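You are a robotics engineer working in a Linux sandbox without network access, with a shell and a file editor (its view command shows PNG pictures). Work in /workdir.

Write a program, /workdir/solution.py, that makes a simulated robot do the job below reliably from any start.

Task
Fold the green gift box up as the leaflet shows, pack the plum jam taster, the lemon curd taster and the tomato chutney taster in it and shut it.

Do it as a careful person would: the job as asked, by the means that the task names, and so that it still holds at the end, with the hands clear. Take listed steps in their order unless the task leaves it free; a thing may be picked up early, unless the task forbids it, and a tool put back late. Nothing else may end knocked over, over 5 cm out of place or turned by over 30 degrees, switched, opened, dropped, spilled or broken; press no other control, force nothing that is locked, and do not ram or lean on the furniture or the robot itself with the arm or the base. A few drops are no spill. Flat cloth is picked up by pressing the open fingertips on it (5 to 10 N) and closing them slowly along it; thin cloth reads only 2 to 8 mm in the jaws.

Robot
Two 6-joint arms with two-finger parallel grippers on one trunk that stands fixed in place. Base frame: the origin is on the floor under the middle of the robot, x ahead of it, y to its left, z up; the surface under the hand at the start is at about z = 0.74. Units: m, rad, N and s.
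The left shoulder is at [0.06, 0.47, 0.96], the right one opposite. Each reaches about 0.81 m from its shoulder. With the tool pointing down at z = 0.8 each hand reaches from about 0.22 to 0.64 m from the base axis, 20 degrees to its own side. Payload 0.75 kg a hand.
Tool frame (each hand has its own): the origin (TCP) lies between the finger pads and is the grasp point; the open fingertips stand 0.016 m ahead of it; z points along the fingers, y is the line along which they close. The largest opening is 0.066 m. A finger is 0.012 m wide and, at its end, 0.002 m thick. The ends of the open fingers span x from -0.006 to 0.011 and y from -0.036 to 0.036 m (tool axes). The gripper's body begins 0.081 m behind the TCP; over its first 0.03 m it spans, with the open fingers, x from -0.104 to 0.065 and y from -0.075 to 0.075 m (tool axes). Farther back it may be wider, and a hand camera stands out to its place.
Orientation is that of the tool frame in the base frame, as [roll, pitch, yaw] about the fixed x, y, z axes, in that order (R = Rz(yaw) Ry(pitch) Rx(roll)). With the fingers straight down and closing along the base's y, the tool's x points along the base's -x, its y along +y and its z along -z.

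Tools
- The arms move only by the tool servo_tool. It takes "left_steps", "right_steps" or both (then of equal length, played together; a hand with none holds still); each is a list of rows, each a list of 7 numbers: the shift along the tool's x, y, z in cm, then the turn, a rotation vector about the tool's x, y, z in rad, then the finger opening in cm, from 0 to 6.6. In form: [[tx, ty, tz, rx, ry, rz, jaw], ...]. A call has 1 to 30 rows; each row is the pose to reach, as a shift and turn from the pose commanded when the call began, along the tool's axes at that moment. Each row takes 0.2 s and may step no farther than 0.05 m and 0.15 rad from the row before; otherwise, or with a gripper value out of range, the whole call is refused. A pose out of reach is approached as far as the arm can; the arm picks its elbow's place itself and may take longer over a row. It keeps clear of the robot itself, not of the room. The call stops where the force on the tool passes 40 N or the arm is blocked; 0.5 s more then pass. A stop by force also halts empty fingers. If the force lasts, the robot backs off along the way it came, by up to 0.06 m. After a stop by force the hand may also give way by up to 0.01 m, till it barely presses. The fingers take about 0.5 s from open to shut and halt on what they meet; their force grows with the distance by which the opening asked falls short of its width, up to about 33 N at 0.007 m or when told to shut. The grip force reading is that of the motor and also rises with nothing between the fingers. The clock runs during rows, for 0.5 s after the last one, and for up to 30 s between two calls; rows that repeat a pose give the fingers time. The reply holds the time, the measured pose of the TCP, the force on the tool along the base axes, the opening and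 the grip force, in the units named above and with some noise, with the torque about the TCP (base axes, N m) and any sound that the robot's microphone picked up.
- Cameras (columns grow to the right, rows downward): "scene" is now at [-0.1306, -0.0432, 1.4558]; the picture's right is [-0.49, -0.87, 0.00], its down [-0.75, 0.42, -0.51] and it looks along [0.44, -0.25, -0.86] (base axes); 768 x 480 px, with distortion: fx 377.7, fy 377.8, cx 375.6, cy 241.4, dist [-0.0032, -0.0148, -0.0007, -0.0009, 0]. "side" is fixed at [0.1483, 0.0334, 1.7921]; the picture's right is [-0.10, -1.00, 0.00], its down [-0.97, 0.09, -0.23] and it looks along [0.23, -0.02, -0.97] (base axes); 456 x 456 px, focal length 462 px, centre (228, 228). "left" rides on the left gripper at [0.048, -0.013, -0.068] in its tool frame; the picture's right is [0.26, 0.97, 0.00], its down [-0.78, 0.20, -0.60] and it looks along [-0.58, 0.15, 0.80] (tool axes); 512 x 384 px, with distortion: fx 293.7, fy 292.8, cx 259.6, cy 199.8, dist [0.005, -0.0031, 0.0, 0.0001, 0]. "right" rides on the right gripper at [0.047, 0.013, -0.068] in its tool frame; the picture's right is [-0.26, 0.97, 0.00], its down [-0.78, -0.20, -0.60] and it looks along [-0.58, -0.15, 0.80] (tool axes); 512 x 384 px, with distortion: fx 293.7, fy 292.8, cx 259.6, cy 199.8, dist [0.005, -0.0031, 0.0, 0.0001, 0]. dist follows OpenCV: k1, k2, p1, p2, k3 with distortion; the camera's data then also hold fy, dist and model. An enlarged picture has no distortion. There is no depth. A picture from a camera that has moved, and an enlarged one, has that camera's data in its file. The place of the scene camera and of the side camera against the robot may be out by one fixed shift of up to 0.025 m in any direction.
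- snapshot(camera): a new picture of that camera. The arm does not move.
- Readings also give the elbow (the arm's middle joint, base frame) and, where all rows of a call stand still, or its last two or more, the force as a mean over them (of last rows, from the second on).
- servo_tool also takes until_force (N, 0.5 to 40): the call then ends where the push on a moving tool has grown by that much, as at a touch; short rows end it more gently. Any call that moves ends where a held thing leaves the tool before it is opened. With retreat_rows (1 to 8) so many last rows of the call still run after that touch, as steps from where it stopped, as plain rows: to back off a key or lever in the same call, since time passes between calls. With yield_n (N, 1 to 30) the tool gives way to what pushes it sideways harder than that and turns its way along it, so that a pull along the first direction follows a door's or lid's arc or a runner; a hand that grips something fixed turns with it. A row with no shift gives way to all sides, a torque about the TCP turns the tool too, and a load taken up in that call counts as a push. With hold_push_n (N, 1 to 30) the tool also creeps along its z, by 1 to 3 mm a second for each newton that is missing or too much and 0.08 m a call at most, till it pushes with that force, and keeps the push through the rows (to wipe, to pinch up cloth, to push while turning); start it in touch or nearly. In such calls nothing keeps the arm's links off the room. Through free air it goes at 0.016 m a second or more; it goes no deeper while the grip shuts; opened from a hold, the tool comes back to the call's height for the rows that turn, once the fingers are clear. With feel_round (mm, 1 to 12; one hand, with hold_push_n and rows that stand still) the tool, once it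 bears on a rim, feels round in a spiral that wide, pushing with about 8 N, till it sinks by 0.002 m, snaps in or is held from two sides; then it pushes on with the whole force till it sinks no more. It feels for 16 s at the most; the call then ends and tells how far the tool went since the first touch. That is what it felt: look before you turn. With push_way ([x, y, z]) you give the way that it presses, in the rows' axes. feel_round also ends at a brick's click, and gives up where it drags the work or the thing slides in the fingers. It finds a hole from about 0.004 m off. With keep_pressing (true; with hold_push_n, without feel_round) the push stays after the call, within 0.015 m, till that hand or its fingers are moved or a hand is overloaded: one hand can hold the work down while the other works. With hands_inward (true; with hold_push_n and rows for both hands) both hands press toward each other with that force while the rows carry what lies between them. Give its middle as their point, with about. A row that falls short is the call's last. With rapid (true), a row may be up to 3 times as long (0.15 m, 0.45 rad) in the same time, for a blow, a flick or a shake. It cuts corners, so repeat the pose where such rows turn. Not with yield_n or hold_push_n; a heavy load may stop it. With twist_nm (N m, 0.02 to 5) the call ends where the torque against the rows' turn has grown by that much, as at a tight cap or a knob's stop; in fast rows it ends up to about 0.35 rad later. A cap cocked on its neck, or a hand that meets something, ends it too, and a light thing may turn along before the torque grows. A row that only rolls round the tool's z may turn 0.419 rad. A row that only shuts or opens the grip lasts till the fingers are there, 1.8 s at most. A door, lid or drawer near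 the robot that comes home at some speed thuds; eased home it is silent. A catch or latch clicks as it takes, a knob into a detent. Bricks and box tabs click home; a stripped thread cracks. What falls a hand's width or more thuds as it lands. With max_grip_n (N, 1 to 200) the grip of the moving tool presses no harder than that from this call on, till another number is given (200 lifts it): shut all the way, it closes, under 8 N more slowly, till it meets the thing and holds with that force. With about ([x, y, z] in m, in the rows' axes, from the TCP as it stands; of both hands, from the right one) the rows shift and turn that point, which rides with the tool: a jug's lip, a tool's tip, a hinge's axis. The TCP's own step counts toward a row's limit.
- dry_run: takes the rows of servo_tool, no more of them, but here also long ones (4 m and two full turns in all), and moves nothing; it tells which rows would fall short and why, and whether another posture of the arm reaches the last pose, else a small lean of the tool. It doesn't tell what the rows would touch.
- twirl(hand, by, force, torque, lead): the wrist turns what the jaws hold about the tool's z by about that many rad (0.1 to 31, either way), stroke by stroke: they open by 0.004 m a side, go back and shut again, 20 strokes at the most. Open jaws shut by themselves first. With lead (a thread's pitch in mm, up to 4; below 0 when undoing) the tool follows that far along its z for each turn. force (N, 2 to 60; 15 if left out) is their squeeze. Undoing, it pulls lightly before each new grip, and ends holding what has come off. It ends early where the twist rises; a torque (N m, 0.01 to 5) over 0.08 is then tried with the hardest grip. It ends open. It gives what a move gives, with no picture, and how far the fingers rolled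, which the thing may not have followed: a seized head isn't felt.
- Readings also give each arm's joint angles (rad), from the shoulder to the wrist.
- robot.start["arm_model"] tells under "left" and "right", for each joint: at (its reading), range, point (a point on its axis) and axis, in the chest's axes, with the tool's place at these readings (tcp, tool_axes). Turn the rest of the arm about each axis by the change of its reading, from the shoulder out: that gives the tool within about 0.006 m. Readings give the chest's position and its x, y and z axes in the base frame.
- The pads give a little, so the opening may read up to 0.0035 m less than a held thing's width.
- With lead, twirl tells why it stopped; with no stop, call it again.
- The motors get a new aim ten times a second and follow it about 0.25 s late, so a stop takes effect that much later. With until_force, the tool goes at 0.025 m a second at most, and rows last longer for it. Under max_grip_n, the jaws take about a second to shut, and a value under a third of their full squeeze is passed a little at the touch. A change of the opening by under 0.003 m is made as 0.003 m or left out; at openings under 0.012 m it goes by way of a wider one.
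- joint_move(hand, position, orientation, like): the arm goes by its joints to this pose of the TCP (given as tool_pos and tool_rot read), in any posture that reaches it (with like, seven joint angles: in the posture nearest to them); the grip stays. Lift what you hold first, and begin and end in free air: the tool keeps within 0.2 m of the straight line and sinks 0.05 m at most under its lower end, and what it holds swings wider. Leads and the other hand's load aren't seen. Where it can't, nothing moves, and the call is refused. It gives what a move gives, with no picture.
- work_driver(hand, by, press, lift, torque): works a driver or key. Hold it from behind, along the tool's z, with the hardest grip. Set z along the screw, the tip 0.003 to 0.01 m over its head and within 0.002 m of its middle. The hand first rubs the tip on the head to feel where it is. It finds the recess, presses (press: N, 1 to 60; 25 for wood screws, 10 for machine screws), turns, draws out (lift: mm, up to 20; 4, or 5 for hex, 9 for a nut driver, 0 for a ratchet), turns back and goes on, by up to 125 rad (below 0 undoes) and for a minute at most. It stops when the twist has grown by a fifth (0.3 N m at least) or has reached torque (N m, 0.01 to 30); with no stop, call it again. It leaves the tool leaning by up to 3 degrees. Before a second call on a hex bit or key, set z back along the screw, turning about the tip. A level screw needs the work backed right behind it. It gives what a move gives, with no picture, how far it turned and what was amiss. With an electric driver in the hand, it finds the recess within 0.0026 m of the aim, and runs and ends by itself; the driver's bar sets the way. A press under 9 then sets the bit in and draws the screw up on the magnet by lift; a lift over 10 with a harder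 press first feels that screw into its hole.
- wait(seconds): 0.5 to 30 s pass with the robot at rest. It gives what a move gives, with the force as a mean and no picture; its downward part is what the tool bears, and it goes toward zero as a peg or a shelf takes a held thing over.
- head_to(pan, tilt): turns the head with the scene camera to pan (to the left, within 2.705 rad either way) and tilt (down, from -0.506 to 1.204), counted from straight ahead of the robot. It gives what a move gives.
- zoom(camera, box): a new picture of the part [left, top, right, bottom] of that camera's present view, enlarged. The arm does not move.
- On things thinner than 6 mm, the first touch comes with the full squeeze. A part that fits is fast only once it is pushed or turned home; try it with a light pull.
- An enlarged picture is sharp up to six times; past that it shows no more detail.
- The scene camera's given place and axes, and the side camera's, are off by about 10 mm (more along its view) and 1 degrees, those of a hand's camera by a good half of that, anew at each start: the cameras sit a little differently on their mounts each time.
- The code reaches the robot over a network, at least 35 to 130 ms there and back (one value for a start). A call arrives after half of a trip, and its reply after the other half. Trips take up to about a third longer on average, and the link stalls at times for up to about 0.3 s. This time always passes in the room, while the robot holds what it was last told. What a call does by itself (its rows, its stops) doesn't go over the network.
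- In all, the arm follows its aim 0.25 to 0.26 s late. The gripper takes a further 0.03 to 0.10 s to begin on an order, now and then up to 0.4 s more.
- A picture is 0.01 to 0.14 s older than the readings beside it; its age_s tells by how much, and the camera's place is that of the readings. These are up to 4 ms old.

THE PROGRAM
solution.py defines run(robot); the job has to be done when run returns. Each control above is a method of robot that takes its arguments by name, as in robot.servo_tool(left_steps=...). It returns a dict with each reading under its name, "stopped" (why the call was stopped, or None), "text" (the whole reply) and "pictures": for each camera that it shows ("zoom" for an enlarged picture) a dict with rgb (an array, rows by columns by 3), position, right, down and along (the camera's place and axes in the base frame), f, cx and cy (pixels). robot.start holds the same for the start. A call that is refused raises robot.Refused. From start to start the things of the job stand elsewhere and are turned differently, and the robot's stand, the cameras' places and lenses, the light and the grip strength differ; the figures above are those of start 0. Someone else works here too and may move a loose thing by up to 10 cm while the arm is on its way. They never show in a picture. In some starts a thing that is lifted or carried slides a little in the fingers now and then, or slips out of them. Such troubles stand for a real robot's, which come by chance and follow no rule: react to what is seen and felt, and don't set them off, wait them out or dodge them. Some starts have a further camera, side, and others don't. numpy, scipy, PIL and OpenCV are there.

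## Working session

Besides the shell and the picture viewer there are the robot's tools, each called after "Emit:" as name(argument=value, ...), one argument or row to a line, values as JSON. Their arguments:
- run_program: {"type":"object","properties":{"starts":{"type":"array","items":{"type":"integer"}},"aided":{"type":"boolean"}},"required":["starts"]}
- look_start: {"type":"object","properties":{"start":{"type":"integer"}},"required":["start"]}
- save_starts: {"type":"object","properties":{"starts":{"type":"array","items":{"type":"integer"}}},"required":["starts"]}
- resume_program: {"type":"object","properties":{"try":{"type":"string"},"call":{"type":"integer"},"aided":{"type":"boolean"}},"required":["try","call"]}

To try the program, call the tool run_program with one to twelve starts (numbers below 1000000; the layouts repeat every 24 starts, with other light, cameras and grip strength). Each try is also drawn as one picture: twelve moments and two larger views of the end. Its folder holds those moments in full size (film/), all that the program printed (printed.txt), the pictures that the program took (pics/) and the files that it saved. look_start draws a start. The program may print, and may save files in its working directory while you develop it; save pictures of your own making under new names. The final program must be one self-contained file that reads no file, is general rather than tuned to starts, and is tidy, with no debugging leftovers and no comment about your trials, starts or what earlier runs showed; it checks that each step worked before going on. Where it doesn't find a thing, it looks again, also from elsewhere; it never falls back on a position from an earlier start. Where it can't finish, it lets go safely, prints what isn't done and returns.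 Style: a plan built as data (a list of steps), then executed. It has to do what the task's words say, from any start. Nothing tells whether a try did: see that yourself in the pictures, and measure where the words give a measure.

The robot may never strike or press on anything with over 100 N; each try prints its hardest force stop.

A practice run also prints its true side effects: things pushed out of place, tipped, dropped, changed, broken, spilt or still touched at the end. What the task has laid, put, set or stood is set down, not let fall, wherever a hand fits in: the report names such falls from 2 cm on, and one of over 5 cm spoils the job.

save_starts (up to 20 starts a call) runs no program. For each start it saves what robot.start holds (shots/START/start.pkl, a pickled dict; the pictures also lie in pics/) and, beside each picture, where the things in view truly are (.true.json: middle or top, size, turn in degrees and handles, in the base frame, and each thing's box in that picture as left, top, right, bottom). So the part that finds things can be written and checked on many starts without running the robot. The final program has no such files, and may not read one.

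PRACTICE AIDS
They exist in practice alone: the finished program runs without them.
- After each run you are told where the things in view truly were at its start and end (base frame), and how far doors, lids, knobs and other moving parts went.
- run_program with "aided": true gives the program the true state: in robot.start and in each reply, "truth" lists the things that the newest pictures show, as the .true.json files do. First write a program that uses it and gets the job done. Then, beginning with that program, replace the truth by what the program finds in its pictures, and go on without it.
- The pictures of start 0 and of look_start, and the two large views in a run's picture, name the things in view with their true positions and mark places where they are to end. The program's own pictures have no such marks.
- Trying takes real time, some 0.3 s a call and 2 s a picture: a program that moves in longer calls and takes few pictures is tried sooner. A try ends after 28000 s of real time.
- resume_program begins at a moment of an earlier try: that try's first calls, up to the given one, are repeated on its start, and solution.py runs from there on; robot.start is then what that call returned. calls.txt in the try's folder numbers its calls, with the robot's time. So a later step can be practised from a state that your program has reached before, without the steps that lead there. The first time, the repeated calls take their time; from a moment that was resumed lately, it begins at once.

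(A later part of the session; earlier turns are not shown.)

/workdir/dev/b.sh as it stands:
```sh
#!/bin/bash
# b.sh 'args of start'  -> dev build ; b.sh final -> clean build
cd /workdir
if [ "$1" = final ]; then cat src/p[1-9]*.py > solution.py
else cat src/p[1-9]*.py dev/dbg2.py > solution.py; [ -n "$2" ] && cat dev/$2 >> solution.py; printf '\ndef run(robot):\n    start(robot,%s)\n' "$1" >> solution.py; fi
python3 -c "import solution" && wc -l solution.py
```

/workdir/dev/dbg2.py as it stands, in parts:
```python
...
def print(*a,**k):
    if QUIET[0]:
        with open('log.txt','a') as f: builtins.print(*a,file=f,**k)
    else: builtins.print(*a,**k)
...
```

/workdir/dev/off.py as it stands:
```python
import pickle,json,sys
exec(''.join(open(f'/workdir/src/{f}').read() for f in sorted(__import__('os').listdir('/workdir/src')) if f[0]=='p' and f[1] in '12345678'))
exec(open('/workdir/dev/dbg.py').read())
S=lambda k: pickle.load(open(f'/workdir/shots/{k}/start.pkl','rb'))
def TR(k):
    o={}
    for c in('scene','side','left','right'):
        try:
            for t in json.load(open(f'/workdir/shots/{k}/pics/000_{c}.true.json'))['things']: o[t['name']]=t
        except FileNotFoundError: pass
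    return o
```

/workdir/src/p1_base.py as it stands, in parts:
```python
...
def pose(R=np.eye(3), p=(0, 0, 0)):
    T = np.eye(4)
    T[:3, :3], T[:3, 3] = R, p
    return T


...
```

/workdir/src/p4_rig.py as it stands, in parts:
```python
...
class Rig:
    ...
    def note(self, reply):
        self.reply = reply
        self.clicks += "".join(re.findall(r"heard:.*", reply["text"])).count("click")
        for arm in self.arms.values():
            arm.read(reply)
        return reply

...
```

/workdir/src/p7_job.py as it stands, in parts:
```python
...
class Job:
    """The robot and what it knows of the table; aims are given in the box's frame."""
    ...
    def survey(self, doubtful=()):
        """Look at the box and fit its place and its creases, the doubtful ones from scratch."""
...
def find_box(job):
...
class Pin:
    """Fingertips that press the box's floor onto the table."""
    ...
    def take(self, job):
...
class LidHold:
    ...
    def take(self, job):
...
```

```bash
cd /workdir; grep -n "^def \|^class " dev/dbg.py | head -80; cat dev/geo.py | head -80
```

```text
5:def short(n): return ''.join(w[0] for w in n.split()[3:])
6:def truth_box(reply):
9:def truth_angles(reply,keys=None):
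13:class Exp:
55:class Counted:
69:class _P(pickle.Pickler):
74:def save(obj,robot,tag=''):
77:def load(run,n,robot):
88:def relocate(d,guess=None,quiet=False):
102:def away(d,*hands):
104:def turn2(d,to,P=16,u=-5):
115:def true_box(d):
117:def lift(d,hand,dz=120):
120:def placed(B,a): return Aim(B@a.pose,a.jaw,B[:3,:3]@a.push)
121:def play(d,hand,aims,**k): d.go(**{hand:[placed(d.B,a) for a in aims]},**k)
122:def obst(d):
124:def park(d,*hands):
126:def goto(d,hand,*aims): obst(d); d.rig.travel(hand,[d.B@a.pose for a in aims])
127:def dwell(d,t=8): d.rig.note(d.robot.wait(seconds=t))
128:def hook(d,hand,E,top,key,F=5):
143:def unhook(d,hand,E,top):
145:def need(d,**kw):
150:def press(d,hand,place,tilt,az,jaw,P=24,H=(0,0,0),roll=0,high=False):
157:def regulate(d,hand,P,H=(0,0,0),want=29):
166:def angles_now(d): return {NAMES[short(t['name'])]:t['now'] for t in d.rig.reply.get('truth',[]) if 'now' in t}
167:def tb(d): d.B=truth_box(d.rig.reply)[0]
168:def grip(d,hand): return f"w{d.rig.arms[hand].width:.1f} g{d.rig.reply[hand+'_gripper_force']:.0f}"
170:def sided(hand,L): return [mirrored(a,SG[hand]) for a in L]
171:def firm(d,hand,aims,pace=7,limit=6,**k): d.rig.follow({hand:[placed(d.B,a) for a in aims]},pace,limit,**k)
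173:def note(d,hand,tag,K=None,finger=0):
176:def snap(d,tag):
179:def ear(d,hand,wall,hold=False,each=False):
199:def sideK(hand): return tuple(hand[0]+k for k in('ow','wt','iw','be','fe'))+('fw','bw')
200:def side1(d,hand,lean=0):
210:def carry_box(d,to,fw=84):
216:def side2(d,hand,lean=33,each=True):
228:def hold_back(d,P=8,top=91):
232:def back_wall(d,to):
244:def back_over(d,to):
254:def front_wall(d):
261:def drag_to(d,A):
266:def fresh(robot):
268:def hold_lid(d,a=71,top=91,P=8):
273:def peek(d,name):
277:def guarded(d,f):
281:def hand_zoom(d,hand,pts):
285:def peer(d,hand,eye,at,up=UP):
292:def free_lid(d):
294:def click(d,hand):
302:def drag_by_side(d,hand,to):
308:def jars_true(reply): return {t['name'].split()[0]:np.array(t['centre'])*1000 for t in reply.get('truth',[]) if t['name'].endswith(' taster')}
309:def pack(d,jar,place,tilt):
319:def hold_front(d,hand,P=14):
323:def free_front(d,hand):
326:def flap(d,peak=135,each=True):
334:def wing(d,hand,each=True):
347:def hold_top(d,hand,P=15):
350:def shut(d,each=True):
exec(open('/workdir/dev/off.py').read())
from scipy.spatial import cKDTree
def boxpts(x0,x1,y0,y1,z0,z1,step=6):
    g=[np.linspace(a,b,max(2,int(abs(b-a)/step)+1)) for a,b in((x0,x1),(y0,y1),(z0,z1))]
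    return np.stack(np.meshgrid(*g),-1).reshape(-1,3)
def hand_parts(hand,w):
    P={}
    for sg,n in((1,'f+'),(-1,'f-')):
        L=[]
        for dd in np.r_[np.arange(0,30,1.5),np.arange(30,62,3.)]:
            xs=np.linspace(-1.6-0.35*dd,8.15+0.21*dd,5+int(dd/6)); ys=np.linspace(w/2+0.09*dd,w/2+2.15+0.42*dd,2+int(dd/8))
            L+=[(x,sg*y,16-dd) for x in xs for y in ys]
        L=np.array(L); P[n]=L[L[:,2]<10]; P['t'+n[1]]=L[L[:,2]>=10]
        P['b'+n[1]]=boxpts(-24,24,sg*(w/2+5),sg*(w/2+27),-44,-72,4)
    P['rail']=boxpts(-12,12,-75,75,-72,-85,4)
    P['body']=boxpts(-35,35,-40,40,-81,-200,6)
    P['d405']=np.r_[boxpts(-104,-62,-21,21,-81,-115,4),boxpts(-70,-30,-15,15,-95,-120,5)]
    s=-1 if hand=='left' else 1
    P['cube']=np.r_[boxpts(40,65,s*13-10,s*13+10,-68,-92,4),boxpts(20,50,s*13-4,s*13+4,-80,-95,5)]
    return P
def panel_dist(name,angles,pts):
    """distance of box-frame points to a panel (negative inside)"""
    p=carry(inv(frame(name,angles)),pts); o=PANELS[name].outline
    dz=np.abs(p[:,2]-1.5)-1.5
    a,b=o,np.roll(o,-1,0); e=b-a
    t=np.clip(((p[:,None,:2]-a)*e).sum(-1)/(e*e).sum(-1),0,1)
    de=norm(p[:,None,:2]-(a+t[...,None]*e),axis=-1).min(1); de=np.where(within(o,p),-de,de)
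    return np.where((de<0)&(dz<0),np.maximum(de,dz),np.hypot(np.maximum(de,0),np.maximum(dz,0)))
def ab(n): return ''.join(w[0] for w in n.split()) if ' ' in n else n
def clash(hand,T,w,angles,B,lim=6,leaf=575,other=None):
    """T in base frame"""
    out=[]
    for part,P in hand_parts(hand,w).items():
        W=carry(T,P); L=carry(inv(B),W); D={}
        for n in PANELS: D[ab(n)]=panel_dist(n,angles,L).min()
        D['table']=W[:,2].min()-TABLE
        D['slab']=np.maximum(W[:,0]-177,W[:,2]-833).min()
        D['leaf']=(leaf+0.25*(W[:,2]-TABLE)-W[:,0]).min()
        if other is not None: D['hand']=other.query(W)[0].min()-8
        hit=[f'{k}{v:.0f}' for k,v in D.items() if v<(lim if part[0]!='t' else 0.5)]
        if hit: out.append(part+':'+','.join(hit))
    return ' '.join(out)
def cloud(hand,T,w): return cKDTree(np.vstack([carry(T,P) for P in hand_parts(hand,w).values()]))
_arms={h:Arm(h,S(0)) for h in HANDS}
def check(hand,seq,B,other=None,lim=6,leaf=575):
    """seq of (tag, Aim, angles)"""
    arm=_arms[hand]; q=None; w=66; prev=None
    for tag,aim,ang in seq:
        w=aim.jaw if aim.jaw is not None else w
        if q is None: q=arm.posture([a.pose for _,a,_ in seq[[x[0] for x in seq].index(tag):]])
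        else:
            for t in np.linspace(0.1,1,10):
                q=arm.reach(blend(prev,aim.pose,t),q) if q is not None else None
        prev=aim.pose
        print(f'{tag:>8}',np.round(tip_of(inv(B)@aim.pose)).astype(int),'q',None if q is None else ' '.join(f'{a:.1f}' for a in q),clash(hand,aim.pose,w,ang,B,lim,leaf,other))
def draw(items,angles,B,eye=(-330,330,330),size=420,at=(0,20,60)):
    """items: (hand,T,w); returns image"""
    eye=np.array(eye,float); z=unit(np.array(at)-eye); x=unit(np.cross(z,(0,0,1.))); y=np.cross(z,x); R=np.array([x,y,z]); sc=size/420
    img=np.full((size,size,3),235,np.uint8); zb=np.full((size,size),1e9)
    def splat(P,col):
        c=(P-at)@R.T; px=np.round(c[:,:2]*sc+size/2).astype(int); o=np.argsort(-c[:,2]); px,dz=px[o],c[o,2]
        for dx in(0,1):
          for dy in(0,1):
            X,Y=px[:,0]+dx,px[:,1]+dy; g=(X>=0)&(X<size)&(Y>=0)&(Y<size); X,Y,D=X[g],Y[g],dz[g]; g=D<zb[Y,X]
            zb[Y[g],X[g]]=D[g]; img[Y[g],X[g]]=col
    for n,p in PANELS.items():
        lo,hi=p.outline.min(0),p.outline.max(0); g=boxpts(lo[0],hi[0],lo[1],hi[1],1.5,1.5,1.2); g=g[within(p.outline,g)]
        F=frame(n,angles); k=0.5+0.5*abs(F[:3,2]@unit([0.3,0.5,0.8])); splat(carry(F,g),np.array([90,200,110])*k)
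        splat(carry(F,rim_points(p,1)[0]),(0,60,0))
    for hand,T,w in items:
        for part,P in hand_parts(hand,w).items(): splat(carry(inv(B)@T,P),{'t':(255,0,0),'f':(60,60,60),'b':(110,110,110),'r':(0,0,200),'d':(200,120,0),'c':(160,0,160)}[part[0]])
    return img
def yields(aim,angles,name,parts=('f-','b-','t-'),hand='left',rng=np.arange(-60,30,2.)):
    P=hand_parts(hand,aim.jaw); L=carry(aim.pose,np.vstack([P[k] for k in parts]))
    for a in rng:
        if panel_dist(name,{**angles,name:a},L).min()<0: return a
def qs(h,aims,B):
    arm=_arms[h]; out=[]
    q=arm.posture([B@a.pose for a in aims])
    if q is None: q=arm.inverse(B@aims[0].pose,[0.8,1.0,1.3,1.7,0.8,-2.0])
```

```bash
cd /workdir; cat runs/090_start19/log.txt; cat runs/090_start19/trace.txt | cut -c1-170 | head -90
```

```text
#597 t0 roll the right side wall in
  s598 [346 257] -13 err[1 1]-0 n302 row=48/49
  STOP 655 stopped in row 2 (right hand): the held thing left the tool; the commanded pose is now the
  STOP 664 stopped in row 4 (right hand): the held thing left the tool; the commanded pose is now the
  FAILED 692 ['roll_side_wall:1686']
Could not roll the right side wall in: the tabs did not click.
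599 release:1456 L[-6,38,143] m1.5,0.0,1.5 p0,0,0 F-1,0,-1 w40 box-1,-1,1,0 fw=87 lfe=88 lbe=88 bw=71 rfe=94 rbe=85
600 release:1237 box-1,-1,1,0
602 haul:1370 L[-81,226,303] m19.6,-189.5,-147.3 p0,0,0 F0,-0,2 w40 box-1,-0,1,0 riw=13
604 haul:1372 L[-61,34,77] m1.1,-0.1,0.4 p0,0,0 F1,1,2 w36 box-1,-1,1,0 row=49
605 haul:1372 L[-61,34,77] m-0.7,-0.6,-1.7 p0,0,0 F3,-1,-1 w36 box-1,-1,1,0
606 haul:1372 L[-61,34,77] m1.3,0.0,0.3 p0,0,0 F-1,0,-2 w36 box-1,-1,1,0
607 haul:1372 L[-61,34,77] m1.7,-0.9,0.1 p0,0,0 F3,-1,-1 w36 box-1,-1,1,0
608 haul:1373 L[-59,25,43] m-1.3,1.1,-0.9 p0,0,0 F1,1,1 w36 box-1,-1,1,0 rwt=9
609 haul:1373 L[-59,25,43] m0.5,-1.4,0.7 p0,0,0 F2,-1,-2 w36 box-1,-1,1,0
610 haul:1373 L[-59,25,43] m-0.6,-0.3,-0.4 p0,0,0 F-0,-0,1 w36 box-1,-1,1,0
611 haul:1374 L[-59,25,43] m-1.1,0.7,-1.2 p0,0,0 F0,0,1 w2 box-3,-1,2,0
612 haul:1375 L[-51,-50,43] m1.0,1.3,-0.2 p0,0,0 F-2,3,1 w2 box11,-68,2,7 fw=86
613 haul:1375 L[-43,-124,43] m1.0,-0.6,1.1 p-0,-0,0 F-2,2,2 w2 box20,-139,3,13 t1
614 haul:1378 L[-54,25,43] m1.2,-1.5,1.4 p0,0,0 F-2,1,2 w2 box1,-3,3,0 t1 fw=92
615 haul:1379 L[-61,34,157] m0.9,-0.1,-0.0 p0,0,0 F1,1,-2 w36 box1,-3,1,0 fw=87
616 bring:1426 box1,-3,1,0
618 take:1467 L[-17,376,302] m104.3,-221.4,-163.2 p0,0,0 F1,0,2 w36 box-0,-2,1,-0
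620 take:1469 L[88,152,82] m-0.1,0.9,1.0 p0,0,0 F-3,0,1 w44 box-0,-2,1,-0
621 take:1469 L[88,152,82] m0.9,0.7,0.2 p0,0,0 F-4,-0,1 w44 box-0,-2,1,-0
622 take:1469 L[88,152,82] m-0.2,0.0,-0.7 p0,0,0 F2,0,0 w44 box-0,-2,1,-0
623 take:1470 L[88,68,82] m-1.1,-0.7,-0.3 p0,0,0 F-3,1,2 w44 box-0,-2,1,-0
624 take:1470 L[88,68,82] m0.9,0.1,1.0 p0,0,0 F-3,0,1 w44 box-0,-2,1,-0
625 take:1470 L[88,68,82] m0.8,0.7,0.2 p0,0,0 F-2,-0,1 w44 box-0,-2,1,-0
626 take:1470 L[88,68,82] m0.0,0.1,-0.0 p0,0,0 F1,0,1 w44 box-0,-2,1,-0
627 take:1471 L[88,68,82] m-0.9,-0.6,-0.2 p0,0,0 F-0,1,2 w2 box-1,-2,2,-0 bw=69
628 take:1472 L[69,68,87] m1.6,0.8,-0.8 p0,0,-4 F4,-0,1 w2 box-2,0,1,-0 bw=80
629 take:1472 L[55,68,88] m0.8,1.1,-0.4 p-0,0,-8 F3,-2,8 w2 box-2,0,1,-0 bw=90 l=2
631 roll_side_wall:1659 L|F7 m0,1,-0 R[-10,-611,308] m4.7,407.2,-161.6 p0,0,0 F1,1,1 w32 box-1,-2,1,1
632 roll_side_wall:1660 L|F8 m0,1,-1 R[5,-190,79] m-1.9,-3.3,-4.1 p0,0,0 F-1,-2,1 w32 box-1,-2,1,1
633 roll_side_wall:1660 L|F8 m0,1,-1 R[5,-190,79] m-1.0,-0.3,-1.8 p0,0,0 F-1,-0,-3 w32 box-1,-2,1,1
634 roll_side_wall:1660 L|F8 m0,1,-1 R[5,-190,79] m2.0,-1.1,0.7 p0,0,0 F0,0,-2 w32 box-1,-2,1,1
635 roll_side_wall:1660 L|F9 m-0,1,-1 R[5,-190,79] m0.3,0.9,0.9 p0,0,0 F-1,0,-1 w32 box-1,-2,1,1
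636 roll_side_wall:1662 L|F8 m-0,1,-0 R[5,-149,93] m-0.3,1.0,0.8 p0,0,0 F-1,-3,0 w35 box-1,-2,1,1 rbe=88 row=61
637 roll_side_wall:1662 L|F8 m-0,1,-1 R[5,-110,89] m0.9,1.3,2.0 p0,0,0 F-1,-3,1 w54 box-1,-2,1,1 row=85 rwt=11
638 roll_side_wall:1662 L|F7 m-0,1,-1 R[5,-110,89] m-0.1,-0.0,-0.2 p-1,-2,0 F-1,-3,1 w54 box-1,-2,1,1
639 roll_side_wall:1662 L|F7 m-0,1,-1 R[5,-84,76] m2.8,-0.2,1.4 p0,0,0 F-2,-6,3 w57 box-1,-2,1,1 rbe=90 row=90 riw=27 rwt=24
640 roll_side_wall:1662 L|F8 m-0,1,-1 R[5,-84,76] m2.6,0.6,1.4 p-1,-1,0 F0,-3,2 w57 box-1,-2,2,-0
641 roll_side_wall:1662 L|F8 m-1,1,-1 R[5,-84,76] m1.8,1.6,1.8 p-3,-4,1 F1,-1,1 w57 box-1,-2,1,-0
642 roll_side_wall:1662 L|F9 m-1,1,-1 R[5,-84,76] m1.7,1.6,1.7 p-3,-5,2 F2,-0,1 w58 box-1,-2,1,-0
643 roll_side_wall:1662 L|F8 m-0,1,-1 R[5,-74,66] m3.0,1.3,3.7 p0,0,0 F-2,-8,6 w52 box-1,-2,1,-0 riw=29 rwt=46
644 roll_side_wall:1662 L|F9 m-1,1,-1 R[5,-74,66] m2.2,0.9,2.3 p-1,-2,-0 F1,-2,3 w52 box-1,-2,1,-0 rwt=47
645 roll_side_wall:1662 L|F10 m-0,2,-1 R[5,-74,66] m2.4,1.1,2.2 p-2,-3,-0 F2,-3,4 w52 box-1,-2,1,-0
646 roll_side_wall:1662 L|F9 m-0,1,-0 R[5,-74,66] m2.2,0.9,1.9 p-3,-5,0 F2,-0,4 w52 box-1,-2,1,-0
647 roll_side_wall:1662 L|F8 m-0,2,-0 R[5,-71,54] m1.9,1.3,4.1 p0,0,0 F-3,-9,6 w52 box-1,-2,1,-0 rwt=68
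648 roll_side_wall:1662 L|F8 m-0,2,-0 R[5,-71,54] m1.8,1.8,4.1 p0,0,-2 F-2,-7,6 w52 box-1,-2,1,-0
649 roll_side_wall:1662 L|F8 m-1,1,-0 R[5,-71,54] m1.3,1.5,3.6 p-0,0,-3 F-0,-4,4 w52 box-1,-2,1,-0 rwt=69
650 roll_side_wall:1662 L|F8 m-1,1,-0 R[5,-71,54] m-2.9,0.9,-1.8 p-0,0,-5 F-1,-3,2 w52 box-1,-2,1,-0 riw=28 rwt=76
651 roll_side_wall:1662 L|F8 m-0,2,-0 R[5,-72,40] m-1.8,2.1,3.7 p0,0,0 F-3,-9,5 w45 box-1,-1,1,-0 rwt=94
652 roll_side_wall:1662 L|F8 m-0,2,-1 R[5,-72,40] m-1.3,2.0,3.3 p1,1,-2 F-4,-10,6 w45 box-1,-1,1,-0
653 roll_side_wall:1662 L|F8 m-0,2,-1 R[5,-72,40] m-1.4,2.0,2.7 p2,2,-4 F-2,-6,6 w45 box-1,-1,1,-0
654 roll_side_wall:1662 L|F8 m-0,2,-1 R[5,-72,40] m-0.5,1.9,2.1 p2,2,-5 F-3,-5,6 w45 box-1,-1,1,-0 rwt=96
655 roll_side_wall:1662 L|F2 m-0,2,-1 R[5,-74,28] m2.0,3.4,6.8 p0,0,0 F-1,-1,1 w41 box-1,-1,2,-0 riw=37 rwt=99
656 roll_side_wall:1662 L|F4 m1,2,-0 R[5,-74,28] m1.6,3.7,9.0 p0,0,0 F-2,-9,-1 w42 box-1,-1,2,-0 t1
657 roll_side_wall:1662 L|F5 m0,2,-1 R[5,-74,28] m0.8,4.4,8.8 p1,1,-4 F-2,-5,1 w42 box-2,-1,2,-0 t1 riw=35
658 roll_side_wall:1662 L|F5 m-0,2,-1 R[5,-74,28] m0.6,4.3,8.4 p1,1,-6 F-0,-4,2 w42 box-2,0,2,-0
659 roll_side_wall:1662 L|F5 m-0,2,-1 R[5,-74,28] m0.5,4.4,8.3 p1,1,-6 F-1,-3,5 w42 box-2,0,1,-0
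660 roll_side_wall:1662 L|F4 m1,3,-1 R[5,-78,23] m1.5,5.4,11.8 p0,0,0 F-3,-9,2 w35 box-1,1,1,-0 riw=44
661 roll_side_wall:1662 L|F4 m1,3,-1 R[5,-78,23] m1.9,5.6,11.5 p1,1,-5 F-2,-7,6 w35 box0,1,1,-0
662 roll_side_wall:1662 L|F4 m1,3,-1 R[5,-78,23] m2.1,5.7,11.2 p1,0,-6 F-1,-3,7 w35 box0,1,1,-0
663 roll_side_wall:1662 L|F5 m1,3,-1 R[5,-78,23] m2.0,5.5,10.1 p1,0,-6 F0,-2,6 w35 box0,1,1,-0 rfe=92
664 roll_side_wall:1666 L|F1 m1,3,-1 R[5,-81,13] m3.2,4.2,13.2 p0,0,0 F0,0,0 w29 box0,1,2,-0 riw=58
665 roll_side_wall:1666 L|F4 m1,4,-1 R[5,-81,13] m2.5,4.1,12.7 p0,0,0 F1,-1,2 w29 box-1,1,1,-0
666 roll_side_wall:1666 L|F4 m1,3,-1 R[5,-84,13] m2.0,5.4,12.9 p0,0,0 F1,5,0 w23 box-1,1,2,-0 rfe=90 riw=65 rwt=97
667 roll_side_wall:1666 L|F4 m0,3,-1 R[5,-87,13] m1.5,6.0,14.2 p0,0,0 F1,4,0 w18 box-1,0,2,-0 riw=83 rwt=84
668 roll_side_wall:1666 L|F4 m0,3,-1 R[5,-90,13] m2.2,3.6,14.8 p0,0,0 F0,3,-1 w9 box-1,0,2,-0 riw=109 rwt=71
669 roll_side_wall:1667 L|F3 m0,3,-1 R[5,-90,13] m2.1,3.3,14.7 p0,0,0 F0,3,-2 w9 box-1,0,2,-0
670 roll_side_wall:1668 L|F3 m0,3,-1 R[5,-90,13] m2.1,4.0,14.9 p0,0,0 F0,1,-1 w28 box-1,0,1,-0
671 roll_side_wall:1673 L|F3 m0,3,-1 R[5,-90,36] m2.0,4.9,10.8 p0,0,0 F1,2,-3 w28 box-1,0,1,-0
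672 roll_side_wall:1673 L|F2 m0,3,-1 R[5,-90,36] m1.0,3.0,10.7 p0,0,0 F1,-1,2 w28 box-1,0,1,-0
673 roll_side_wall:1673 L|F2 m0,3,-1 R[5,-90,36] m-0.9,2.4,5.1 p0,0,0 F1,1,2 w28 box-1,0,1,-0
674 roll_side_wall:1673 L|F2 m0,3,-1 R[5,-90,36] m-0.8,1.2,3.7 p0,0,0 F-1,-2,1 w28 box-1,0,1,-0
675 roll_side_wall:1674 L|F3 m-1,1,-1 R[5,-90,36] m-0.1,2.0,3.8 p0,0,0 F-1,-1,2 w28 box-1,-2,1,-0 row=89 riw=93 rwt=69
676 roll_side_wall:1673 L|F3 m-1,1,-1 R[5,-90,24] m1.0,3.3,8.3 p0,0,0 F-1,-4,2 w28 box-1,-2,1,-0 riw=91 rwt=73
677 roll_side_wall:1673 L|F3 m-1,1,-1 R[5,-90,24] m0.2,2.8,5.1 p0,0,0 F0,-0,1 w28 box-1,-2,1,-0 rwt=76
678 roll_side_wall:1673 L|F1 m-1,1,-1 R[5,-90,24] m0.2,2.2,4.3 p0,0,0 F1,2,1 w28 box-2,-2,1,-0
679 roll_side_wall:1673 L|F2 m-1,1,-1 R[5,-90,24] m0.2,1.8,4.1 p0,0,0 F1,2,1 w28 box-2,-2,1,-0
680 roll_side_wall:1674 L|F2 m-2,-0,-1 R[5,-90,24] m0.4,1.3,4.3 p0,0,0 F-0,1,3 w28 box-2,-3,1,-0 riw=95 rwt=72
681 roll_side_wall:1673 L|F2 m-2,-0,-1 R[5,-90,46] m-0.9,-0.8,3.5 p0,0,0 F0,1,-3 w28 box-3,-3,2,-0 riw=88
682 roll_side_wall:1673 L|F3 m-2,-0,-1 R[5,-90,46] m0.7,4.4,8.4 p0,0,0 F-3,-4,1 w28 box-3,-3,2,-0 row=87 riw=73 rwt=68
683 roll_side_wall:1673 L|F2 m-2,-0,-1 R[5,-90,46] m-0.5,1.4,4.6 p0,0,0 F0,2,0 w28 box-4,-3,2,-0 riw=86 rwt=65
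684 roll_side_wall:1673 L|F2 m-2,-0,-1 R[5,-90,46] m0.6,3.9,7.6 p0,0,0 F-1,-3,0 w28 box-4,-3,1,-0 riw=77
685 roll_side_wall:1674 L|F3 m-1,1,-0 R[5,-90,46] m1.9,4.6,8.0 p0,0,0 F-1,-2,2 w28 box-3,-2,1,-0 rwt=63
686 roll_side_wall:1679 L|F2 m-1,0,-0 R[5,-90,80] m3.9,1.8,7.9 p0,0,0 F-0,0,-2 w5 box-3,-2,2,-0 rbe=87 row=52 riw=61 rwt=55
687 roll_side_wall:1679 L|F3 m-1,0,-0 R[5,-90,80] m0.2,2.6,5.8 p0,0,0 F-0,-1,1 w5 box-3,-2,2,-0
688 roll_side_wall:1679 L|F3 m-1,0,-0 R[5,-90,80] m-0.1,0.6,2.8 p0,0,0 F-1,-1,1 w5 box-3,-2,1,-0
689 roll_side_wall:1679 L|F2 m-1,0,-0 R[5,-90,80] m-0.2,0.6,2.6 p0,0,0 F-0,-0,1 w5 box-3,-2,1,-0
690 roll_side_wall:1680 L|F3 m-1,1,-1 R[5,-90,72] m-5.0,-1.5,-2.3 p0,0,-20 F3,1,19 w5 box-3,-2,1,-0 riw=63
691 roll_side_wall:1681 L|F2 m-1,1,-1 R[5,-90,72] m-4.7,-2.0,-2.4 p0,0,-20 F2,-0,19 w5 box-3,-2,1,-0
692 roll_side_wall:1682 L|F3 m-1,0,-0 R[-28,-90,135] m-0.5,-1.3,3.6 p0,0,0 F1,1,-2 w5 box-3,-2,1,-0 rfe=91
693 back_off:1249 L|F3 m-1,0,-0 R[-75,-92,235] m-2.7,2.9,17.3 p0,0,0 F0,1,-2 w19 box-3,-2,1,-0
```

```bash
cd /workdir; grep -rh "held thing left" runs/*/calls.txt runs/*/printed.txt runs/*/log.txt 2>/dev/null | cut -c1-420 | sort | uniq -c | sort -rn | head -5; sed -n 653,657p runs/090_start19/calls.txt | cut -c1-300; ls runs/090_start19; grep -rl "held thing left" runs/*/printed.txt runs/*/log.txt | head -20
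```

```text
      1 STOP 605 stopped in row 5 (left hand): the held thing left the tool; the comman
      1 STOP 598 stopped in row 2 (left hand): the held thing left the tool; the comman
      1 STOP 596 stopped in row 2 (left hand): the held thing left the tool; the comman
      1 STOP 462 stopped in row 1 (right hand): the held thing left the tool; the comma
      1 <run_path>.Failed: a move was stopped: stopped in row 5 (left hand): the held thing left the tool; the commanded pose is now the measured one
653 941.2 s servo_tool
654 942.0 s servo_tool
655 943.4 s servo_tool
656 944.1 s servo_tool
657 944.9 s servo_tool
calls.txt
ck597.pkl
film
film.png
log.txt
pics
printed.txt
solution.py
sv598.pkl
sv601.pkl
sv603.pkl
sv617.pkl
sv619.pkl
sv630.pkl
trace.txt
runs/052_start0/printed.txt
runs/069_start0/printed.txt
runs/079_start0/printed.txt
runs/080_start0/printed.txt
runs/087_start15/log.txt
runs/087_start19/log.txt
runs/088_start15/log.txt
runs/090_start19/log.txt
```

```bash
cd /workdir; sed -n 199,231p dev/dbg.py; sed -n 268,301p dev/dbg.py
```

```text
def sideK(hand): return tuple(hand[0]+k for k in('ow','wt','iw','be','fe'))+('fw','bw')
def side1(d,hand,lean=0):
    s=SG[hand]; n=lambda t: note(d,hand,t,sideK(hand))
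    E=Edge((5,s*165.1),s*V,61.6,-1)
    hook(d,hand,E,62,[hand+' top',hand+' inner',hand+' outer']); dwell(d,3); unhook(d,hand,E,62); n('off')
    A=lambda *L: sided(hand,[on_side_wall(*s[:4],lean,*s[4:]) for s in L])
    first=A((0,20,14,42,0,24),(0,20,14,42,0)); up=A((15,24,16,45,0),(35,28,16,45,10),(55,34,16,45,35),(75,45,18,45,55),(80,52,18,45,58))
    goto(d,hand,drawn_back(first[0],20,70),*first,*up); play(d,hand,first[:1],settle=True); play(d,hand,first[1:],pace=6)
    firm(d,hand,up); dwell(d); n('dwelt')
    back=A((60,36,18,45,40),(45,22,18,45,30,12))
    play(d,hand,back+[drawn_back(back[-1],20,60)],pace=10); n('out')
def carry_box(d,to,fw=84):
    A=lambda j,more=0: at_front_wall(fw+more,j); B=d.B; obst(d)
    d.rig.travel('left',[B@drawn_back(A(36),0,110).pose,B@A(36).pose,to@A(0).pose,to@drawn_back(A(36),0,110).pose])
    play(d,'left',[drawn_back(A(36),35)],settle=True); play(d,'left',[A(36)],settle=True); play(d,'left',[A(0),A(0)]); note(d,'left','grip',('fw',))
    d.rig.follow({'left':[placed(to,A(0))]},8,4); d.B=to; note(d,'left','carried',('fw',))
    play(d,'left',[A(0,9)],pace=5); play(d,'left',[A(36,4),A(36,4),drawn_back(A(36),35),drawn_back(A(36),35,80)],pace=15); note(d,'left','off',('fw',))
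def side2(d,hand,lean=33,each=True):
    n=lambda t: note(d,hand,t,sideK(hand))
    A=lambda *L: sided(hand,[on_side_wall(*s[:4],lean,*s[4:]) for s in L])
    first=A((45,22,18,45,30,14)); up=A((55,34,16,45,35),(75,45,18,45,55),(84,62,18,45,58),(88,80,20,35),(90,100,20,25),(90,125,20,12),(90,150,20,4),(90,170,18,0),(90,180,18,0))
    goto(d,hand,drawn_back(first[0],20,60),*first,*up); play(d,hand,first,settle=True)
    if each: save(d,d.robot,'at side')
    for i,a in enumerate(up):
        firm(d,hand,[a],limit=6)
        if each and i>3: n('up')
        if norm(d.rig.miss(hand))>14: raise Failed('roll')
    play(d,hand,[Aim(a.pose,5)]*3); n('pinch '+grip(d,hand)); dwell(d,2); play(d,hand,[Aim(a.pose,24)]*2); n('open')
    play(d,hand,[drawn_back(Aim(a.pose,24),70)],pace=12); n('out')
def hold_back(d,P=8,top=91):
    A=lambda a: Aim(at_ear('back',a,-19,10,1.5).pose,11.5,-P*UP); K=('bw','lbe','l','llw','fw')
    play(d,'left',[A(72)]); lift(d,'right'); note(d,'left','alone',K)
    firm(d,'left',[A(82),A(top)],ways=np.array([1,1,0])); note(d,'left','held',K)
def hold_lid(d,a=71,top=91,P=8):
    K=('bw','l','llw','fw'); A=at_lid_foot
    goto(d,'left',drawn_back(A(a,44,-70),0,60),A(a,44,-70),A(a,44),A(top,0))
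    play(d,'left',[A(a,44,-70)],settle=True); play(d,'left',[A(a,44)],pace=15,settle=True); play(d,'left',[A(a,0)]*3); note(d,'left','gripped',K)
    firm(d,'left',[A(82,0,push=-P/2*UP),A(top,0,push=-P*UP)],ways=np.array([1,1,0])); note(d,'left','held',K)
def peek(d,name):
    P=carry(d.B@frame(name,d.ang),face_points(PANELS[name],20)); px=d.rig.scene.project(P).mean(0)
    r=d.robot.zoom(camera='scene',box=[float(x) for x in(px[0]-24,px[1]-15,px[0]+24,px[1]+15)])
    d.ang.update({NAMES[short(t['name'])]:t['now'] for t in r.get('truth',[]) if 'now' in t})
def guarded(d,f):
    try: f()
    except Failed as e:
        import traceback; print('FAILED',e,[t.name for t in traceback.extract_tb(e.__traceback__)][1:]); save(d,d.robot,'failed')
def hand_zoom(d,hand,pts):
    v=d.rig.look(hand); px=v.project(carry(d.B,np.array(pts,float))); lo,hi=px.min(0),px.max(0); m=(lo+hi)/2; h=max((hi-lo)[0]/512,(hi-lo)[1]/384,1/6)*np.array([256,192])
    m=np.clip(m,h,np.array([512,384])-h)
    return d.robot.zoom(camera=hand,box=[float(x) for x in(*(m-h),*(m+h))])
def peer(d,hand,eye,at,up=UP):
    z=unit(np.array(at,float)-eye); x=unit(np.cross(z,up)); C=d.B@pose(np.c_[x,np.cross(z,x),z],eye)
    for flip in(0,np.pi):
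        T=C@pose(spin([0,0,flip]))@inv(d.rig.arms[hand].mount)
        if d.rig.arms[hand].posture([T]) is not None: break
    obst(d); d.rig.travel(hand,[T]); d.go(**{hand:[Aim(T,66)]})

def free_lid(d):
    A=at_lid_foot; play(d,'left',[A(89,0)]+[A(89,44)]*3+[A(88,44,-70),drawn_back(A(88,44,-70),0,80)])
def click(d,hand):
    n=lambda t: note(d,hand,t+' '+grip(d,hand),sideK(hand)[:3])
    A=lambda z,w,f=0: mirrored(fingertip((5,90,z),U*sind(33)-UP*cosd(33),V,w,0,-f*UP),SG[hand])
    play(d,hand,[A(36,28)],pace=12,settle=True); d.rig.limit_grip(hand,4)
    play(d,hand,[A(36,0)]*8); n('shut')
    for z,f in((30,4),(22,8),(16,8)): play(d,hand,[A(z,0,f)],pace=3); n('down')
    play(d,hand,[A(16,28)]*3); d.rig.limit_grip(hand,200)
    play(d,hand,[drawn_back(A(16,28),80)],pace=12); n('out')
```

```bash
cd /workdir; cat > dev/e53.py <<'EOF'
def start(robot,*a,**k):
    job=Job(robot); rig=job.rig
    r=robot.dry_run(left_steps=[[0,0,0,0,0,0,6.6],[0,0,100,0,0,0,6.6]]); print(r['text'][:600]); print([k for k in r])
    find_box(job); job.survey()
    pin=Pin("left", (-5, 30), 25, 90, 40); pin.take(job); arm=rig.arms['left']
    def show(t): print(t,rig.reply['time'],np.round(arm.read_pose[:3,3],1),np.round(arm.commanded[:3,3],1),arm.force,rig.reply['stopped'])
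    show('pinned')
    for dz in(0,10,0):
        T=pose(p=(0,0,dz))@arm.commanded
        try:
            rig.note(robot.joint_move(hand='left',position=list(T[:3,3]/1000),like=list(np.insert(arm.q,2,0.0)),orientation=list(Rotation.from_matrix(T[:3,:3]).as_euler('xyz'))))
            show('jm'); print(rig.reply['text'][:200])
        except robot.Refused as e: print('refused',e)
        rig.note(robot.wait(seconds=1)); show('wait')
    print(rig.reply['text'])
EOF
dev/b.sh '' e53.py
```

```text
2041 solution.py
```

Emit:
run_program(
  starts=[0],
  aided=true,
)

```text
start 0: the program crashed; ended at 8 s after 9 calls; force stops 0; side effects: none; picture: runs/091_start0/film.png
truly, at the start (base frame, m): green gift box middle [0.322, 0.047, 0.741], turned -105.0 degrees; plum jam taster middle [0.404, -0.336, 0.764], turned 13.0 degrees; green gift box inside top [0.326, 0.046, 0.743], turned -105.0 degrees; lemon curd taster middle [0.39, -0.274, 0.764], turned 13.0 degrees; tomato chutney taster middle [0.376, -0.213, 0.764], turned 13.0 degrees; green gift box back wall middle [0.408, 0.024, 0.741], turned to -0.0 degrees (shut 90.0, open 0.0); green gift box right back ear middle [0.377, -0.087, 0.741], turned to 0.0 degrees (shut 90.0, open 0.0); green gift box right outer wall middle [0.29, -0.075, 0.741], turned to -0.0 degrees (shut 90.0, open 0.0); taster tray middle [0.39, -0.274, 0.746], turned 13.0 degrees; green gift box right wall top middle [0.281, -0.11, 0.741], turned to 0.0 degrees (shut 90.0, open 0.0); green gift box front wall middle [0.236, 0.069, 0.741], turned to 0.0 degrees (shut 90.0, open 0.0); green gift box lid middle [0.493, 0.002, 0.741], turned to -0.0 degrees (shut 90.0, open 0.0); green gift box right front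 ear middle [0.208, -0.042, 0.741], turned to -0.0 degrees (shut 90.0, open 0.0); green gift box right lid wing middle [0.466, -0.1, 0.741], turned to 0.0 degrees (shut 90.0, open 0.0); green gift box right inner wall middle [0.272, -0.144, 0.741], turned to 0.0 degrees (shut 90.0, open 0.0); green gift box left back ear middle [0.436, 0.136, 0.741], turned to 0.0 degrees (shut 90.0, open 0.0)
truly, at the end (base frame, m): green gift box middle [0.322, 0.047, 0.741], turned -105.0 degrees; plum jam taster middle [0.404, -0.336, 0.764], turned 13.0 degrees; green gift box inside top [0.326, 0.046, 0.743], turned -105.0 degrees; lemon curd taster middle [0.39, -0.274, 0.764], turned 13.0 degrees; tomato chutney taster middle [0.376, -0.213, 0.764], turned 13.0 degrees; taster tray middle [0.39, -0.274, 0.746], turned 13.0 degrees; green gift box left inner wall middle [0.372, 0.238, 0.741], turned to 0.0 degrees (shut 90.0, open 0.0); green gift box left wall top middle [0.363, 0.203, 0.741], turned to 0.0 degrees (shut 90.0, open 0.0)
truly, parts that move: green gift box back wall turns from 90 (shut) to 0 (open) degrees: -0 at the start, -0 to -0 on the way, -0 at the end; green gift box right back ear turns from 90 (shut) to 0 (open) degrees: 0 at the start, 0 to 0 on the way, 0 at the end; green gift box right outer wall turns from 90 (shut) to 0 (open) degrees: -0 at the start, -0 to -0 on the way, -0 at the end; green gift box right wall top turns from 90 (shut) to 0 (open) degrees: 0 at the start, 0 to 0 on the way, 0 at the end; green gift box front wall turns from 90 (shut) to 0 (open) degrees: 0 at the start, 0 to 0 on the way, 0 at the end; green gift box lid turns from 90 (shut) to 0 (open) degrees: -0 at the start, -0 to -0 on the way, -0 at the end; green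 gift box right front ear turns from 90 (shut) to 0 (open) degrees: -0 at the start, -0 to -0 on the way, -0 at the end; green gift box right lid wing turns from 90 (shut) to 0 (open) degrees: 0 at the start, 0 to 0 on the way, 0 at the end
left hand would fall short: row 2 (row 2: joint 2 at its end (1 is at the shoulder); short by 0.65 m and 0.0 rad; no clear posture reaches the last pose from here)
['stopped', 'text', 'left hand would fall short', 'truth', 'pictures']
Traceback (most recent call last):
  File "solution.py", line 2041, in run
    start(robot,)
    ~~~~~^^^^^^^^
  File "solution.py", line 2027, in start
    find_box(job); job.survey()
                   ~~~~~~~~~~^^
  File "solution.py", line 1954, in _survey2
    sg,guess,dbt,(box,sup)=_fit2.last; T=true_box(c); ta=true_angles(c); v=sg.view
                                         ~~~~~~~~^^^
  File "solution.py", line 1916, in true_box
    b=c.truth.get('green gift box')
      ^^^^^^^^^^^
AttributeError: 'function' object has no attribute 'get'
```

```bash
cd /workdir; sed -i 's/job=Job(robot); rig=job.rig/robot=Counted(robot); job=Job(robot); rig=job.rig; _C[0]=robot/; /dry_run/d' dev/e53.py; dev/b.sh '' e53.py
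```

```text
2040 solution.py
```

Emit:
run_program(
  starts=[0],
  aided=true,
)

```text
start 0: the program ran to its end; ended at 28 s after 26 calls; force stops 0; side effects: gift front is still touched; picture: runs/092_start0/film.png
truly, at the start (base frame, m): green gift box middle [0.322, 0.047, 0.741], turned -105.0 degrees; plum jam taster middle [0.404, -0.336, 0.764], turned 13.0 degrees; green gift box inside top [0.326, 0.046, 0.743], turned -105.0 degrees; lemon curd taster middle [0.39, -0.274, 0.764], turned 13.0 degrees; tomato chutney taster middle [0.376, -0.213, 0.764], turned 13.0 degrees; green gift box back wall middle [0.408, 0.024, 0.741], turned to -0.0 degrees (shut 90.0, open 0.0); green gift box right back ear middle [0.377, -0.087, 0.741], turned to 0.0 degrees (shut 90.0, open 0.0); green gift box right outer wall middle [0.29, -0.075, 0.741], turned to -0.0 degrees (shut 90.0, open 0.0); taster tray middle [0.39, -0.274, 0.746], turned 13.0 degrees; green gift box right wall top middle [0.281, -0.11, 0.741], turned to 0.0 degrees (shut 90.0, open 0.0); green gift box front wall middle [0.236, 0.069, 0.741], turned to 0.0 degrees (shut 90.0, open 0.0); green gift box lid middle [0.493, 0.002, 0.741], turned to -0.0 degrees (shut 90.0, open 0.0); green gift box right front ear middle [0.208, -0.042, 0.741], turned to -0.0 degrees (shut 90.0, open 0.0); green gift box right lid wing middle [0.466, -0.1, 0.741], turned to 0.0 degrees (shut 90.0, open 0.0); green gift box right inner wall middle [0.272, -0.144, 0.741], turned to 0.0 degrees (shut 90.0, open 0.0); green gift box left back ear middle [0.436, 0.136, 0.741], turned to 0.0 degrees (shut 90.0, open 0.0)
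truly, at the end (base frame, m): green gift box middle [0.322, 0.048, 0.742], turned -105.0 degrees; plum jam taster middle [0.404, -0.336, 0.764], turned 13.0 degrees; green gift box inside top [0.326, 0.047, 0.743], turned -105.0 degrees; lemon curd taster middle [0.39, -0.274, 0.764], turned 13.0 degrees; tomato chutney taster middle [0.376, -0.213, 0.764], turned 13.0 degrees; green gift box front wall middle [0.237, 0.071, 0.741], turned to 0.0 degrees (shut 90.0, open 0.0); green gift box left front ear middle [0.267, 0.181, 0.742], turned to 0.0 degrees (shut 90.0, open 0.0); green gift box left outer wall middle [0.355, 0.17, 0.742], turned to 0.0 degrees (shut 90.0, open 0.0); green gift box left wall top middle [0.364, 0.204, 0.742], turned to -0.0 degrees (shut 90.0, open 0.0); green gift box back wall middle [0.408, 0.025, 0.742], turned to -0.0 degrees (shut 90.0, open 0.0); green gift box left back ear middle [0.437, 0.136, 0.742], turned to 0.0 degrees (shut 90.0, open 0.0); green gift box left inner wall middle [0.373, 0.238, 0.742], turned to -0.0 degrees (shut 90.0, open 0.0); green gift box right front ear middle [0.208, -0.041, 0.742], turned to 0.0 degrees (shut 90.0, open 0.0); green gift box right outer wall middle [0.29, -0.074, 0.742], turned to 0.0 degrees (shut 90.0, open 0.0); green gift box right back ear middle [0.377, -0.086, 0.742], turned to 0.0 degrees (shut 90.0, open 0.0); green gift box right wall top middle [0.281, -0.109, 0.742], turned to 0.0 degrees (shut 90.0, open 0.0)
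truly, parts that move: green gift box back wall turns from 90 (shut) to 0 (open) degrees: -0 at the start, -0 to -0 on the way, -0 at the end; green gift box right back ear turns from 90 (shut) to 0 (open) degrees: 0 at the start, 0 to 0 on the way, 0 at the end; green gift box right outer wall turns from 90 (shut) to 0 (open) degrees: -0 at the start, -0 to -0 on the way, 0 at the end; green gift box right wall top turns from 90 (shut) to 0 (open) degrees: 0 at the start, 0 to 0 on the way, 0 at the end; green gift box front wall turns from 90 (shut) to 0 (open) degrees: 0 at the start, 0 to 0 on the way, 0 at the end; green gift box lid turns from 90 (shut) to 0 (open) degrees: -0 at the start, -0 to -0 on the way, -0 at the end; green gift box right front ear turns from 90 (shut) to 0 (open) degrees: -0 at the start, -0 to -0 on the way, 0 at the end; green gift box right lid wing turns from 90 (shut) to 0 (open) degrees: 0 at the start, 0 to 0 on the way, 0 at the end
  s8 [294  76] -14 err[-35  21]1 n345 
  s10 [294  76] -14 err[-35  21]1 n305 
pinned 20.9 [296.5 110.5 762.8] [293.2 123.3 744.5] [-2.7 -0.6 29.5] None
jm 21.6 [296.6 110.5 762.8] [293.2 123.3 744.5] [-1.6 -0.4 27.7] None
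time: 21.6
left_tool_pos: [0.2966, 0.1105, 0.7628]
left_tool_rot: [3.133, 0.431, 1.307]
left_force: [-1.6, -0.4, 27.7]
left_ft_torque: [0.15, 0.69, 0.06]
left_width: 0.0403
left_gripper_force: 0.1
lef
wait 23.2 [296.6 110.5 762.8] [293.2 123.3 744.5] [-2.5  0.2 28.4] None
jm 24.0 [295.8 112.  763. ] [293.2 123.3 744.5] [ 0.5 -6.3 13.6] None
time: 24.0
left_tool_pos: [0.2958, 0.112, 0.763]
left_tool_rot: [3.131, 0.419, 1.302]
left_force: [0.5, -6.3, 13.6]
left_ft_torque: [-0.05, 0.21, 0.16]
left_width: 0.0398
left_gripper_force: 0.0
left_
wait 25.5 [295.7 112.1 763. ] [293.2 123.3 744.5] [ 1.2 -6.2 13. ] None
jm 26.3 [296.3 111.9 763.1] [293.2 123.3 744.5] [-3.5  4.4 29. ] None
time: 26.3
left_tool_pos: [0.2963, 0.1119, 0.7631]
left_tool_rot: [3.128, 0.424, 1.297]
left_force: [-3.5, 4.4, 29.0]
left_ft_torque: [0.28, 0.56, -0.06]
left_width: 0.0405
left_gripper_force: 2.1
lef
wait 27.9 [296.3 111.9 763.1] [293.2 123.3 744.5] [-3.2  4.3 31.2] None
time: 27.9
left_tool_pos: [0.2963, 0.1119, 0.7631]
left_tool_rot: [3.129, 0.426, 1.297]
left_force: [-2.5, 4.3, 31.5]
left_mean force: [-3.21, 4.27, 31.25]
left_ft_torque: [0.37, 0.63, -0.1]
left_width: 0.0405
left_gripper_force: 1.7
left_joint angles: [0.826, 0.531, 0.0, 1.988, 0.782, 0.51, -1.686]
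left_elbow: [0.1981, 0.321, 1.189]
right_tool_pos: [0.3202, -0.4959, 1.0635]
right_tool_rot: [-3.14, 0.024, 3.137]
right_force: [1.2, -0.5, 0.5]
right_mean force: [1.25, 0.16, 0.0]
right_ft_torque: [-0.03, -0.03, 0.0]
right_width: 0.066
right_gripper_force: 0.1
right_joint angles: [-0.098, -0.339, 0.0, 1.908, 0.0, 1.548, -0.093]
right_elbow: [0.0169, -0.466, 1.2629]
chest position: [-0.0002, -0.0001, 0.96]
chest axes: [[1.0, 0.0, 0.0004], [0.0, 1.0, 0.0], [-0.0004, 0.0, 1.0]]
head pan, tilt: [0.108, 0.998]
```

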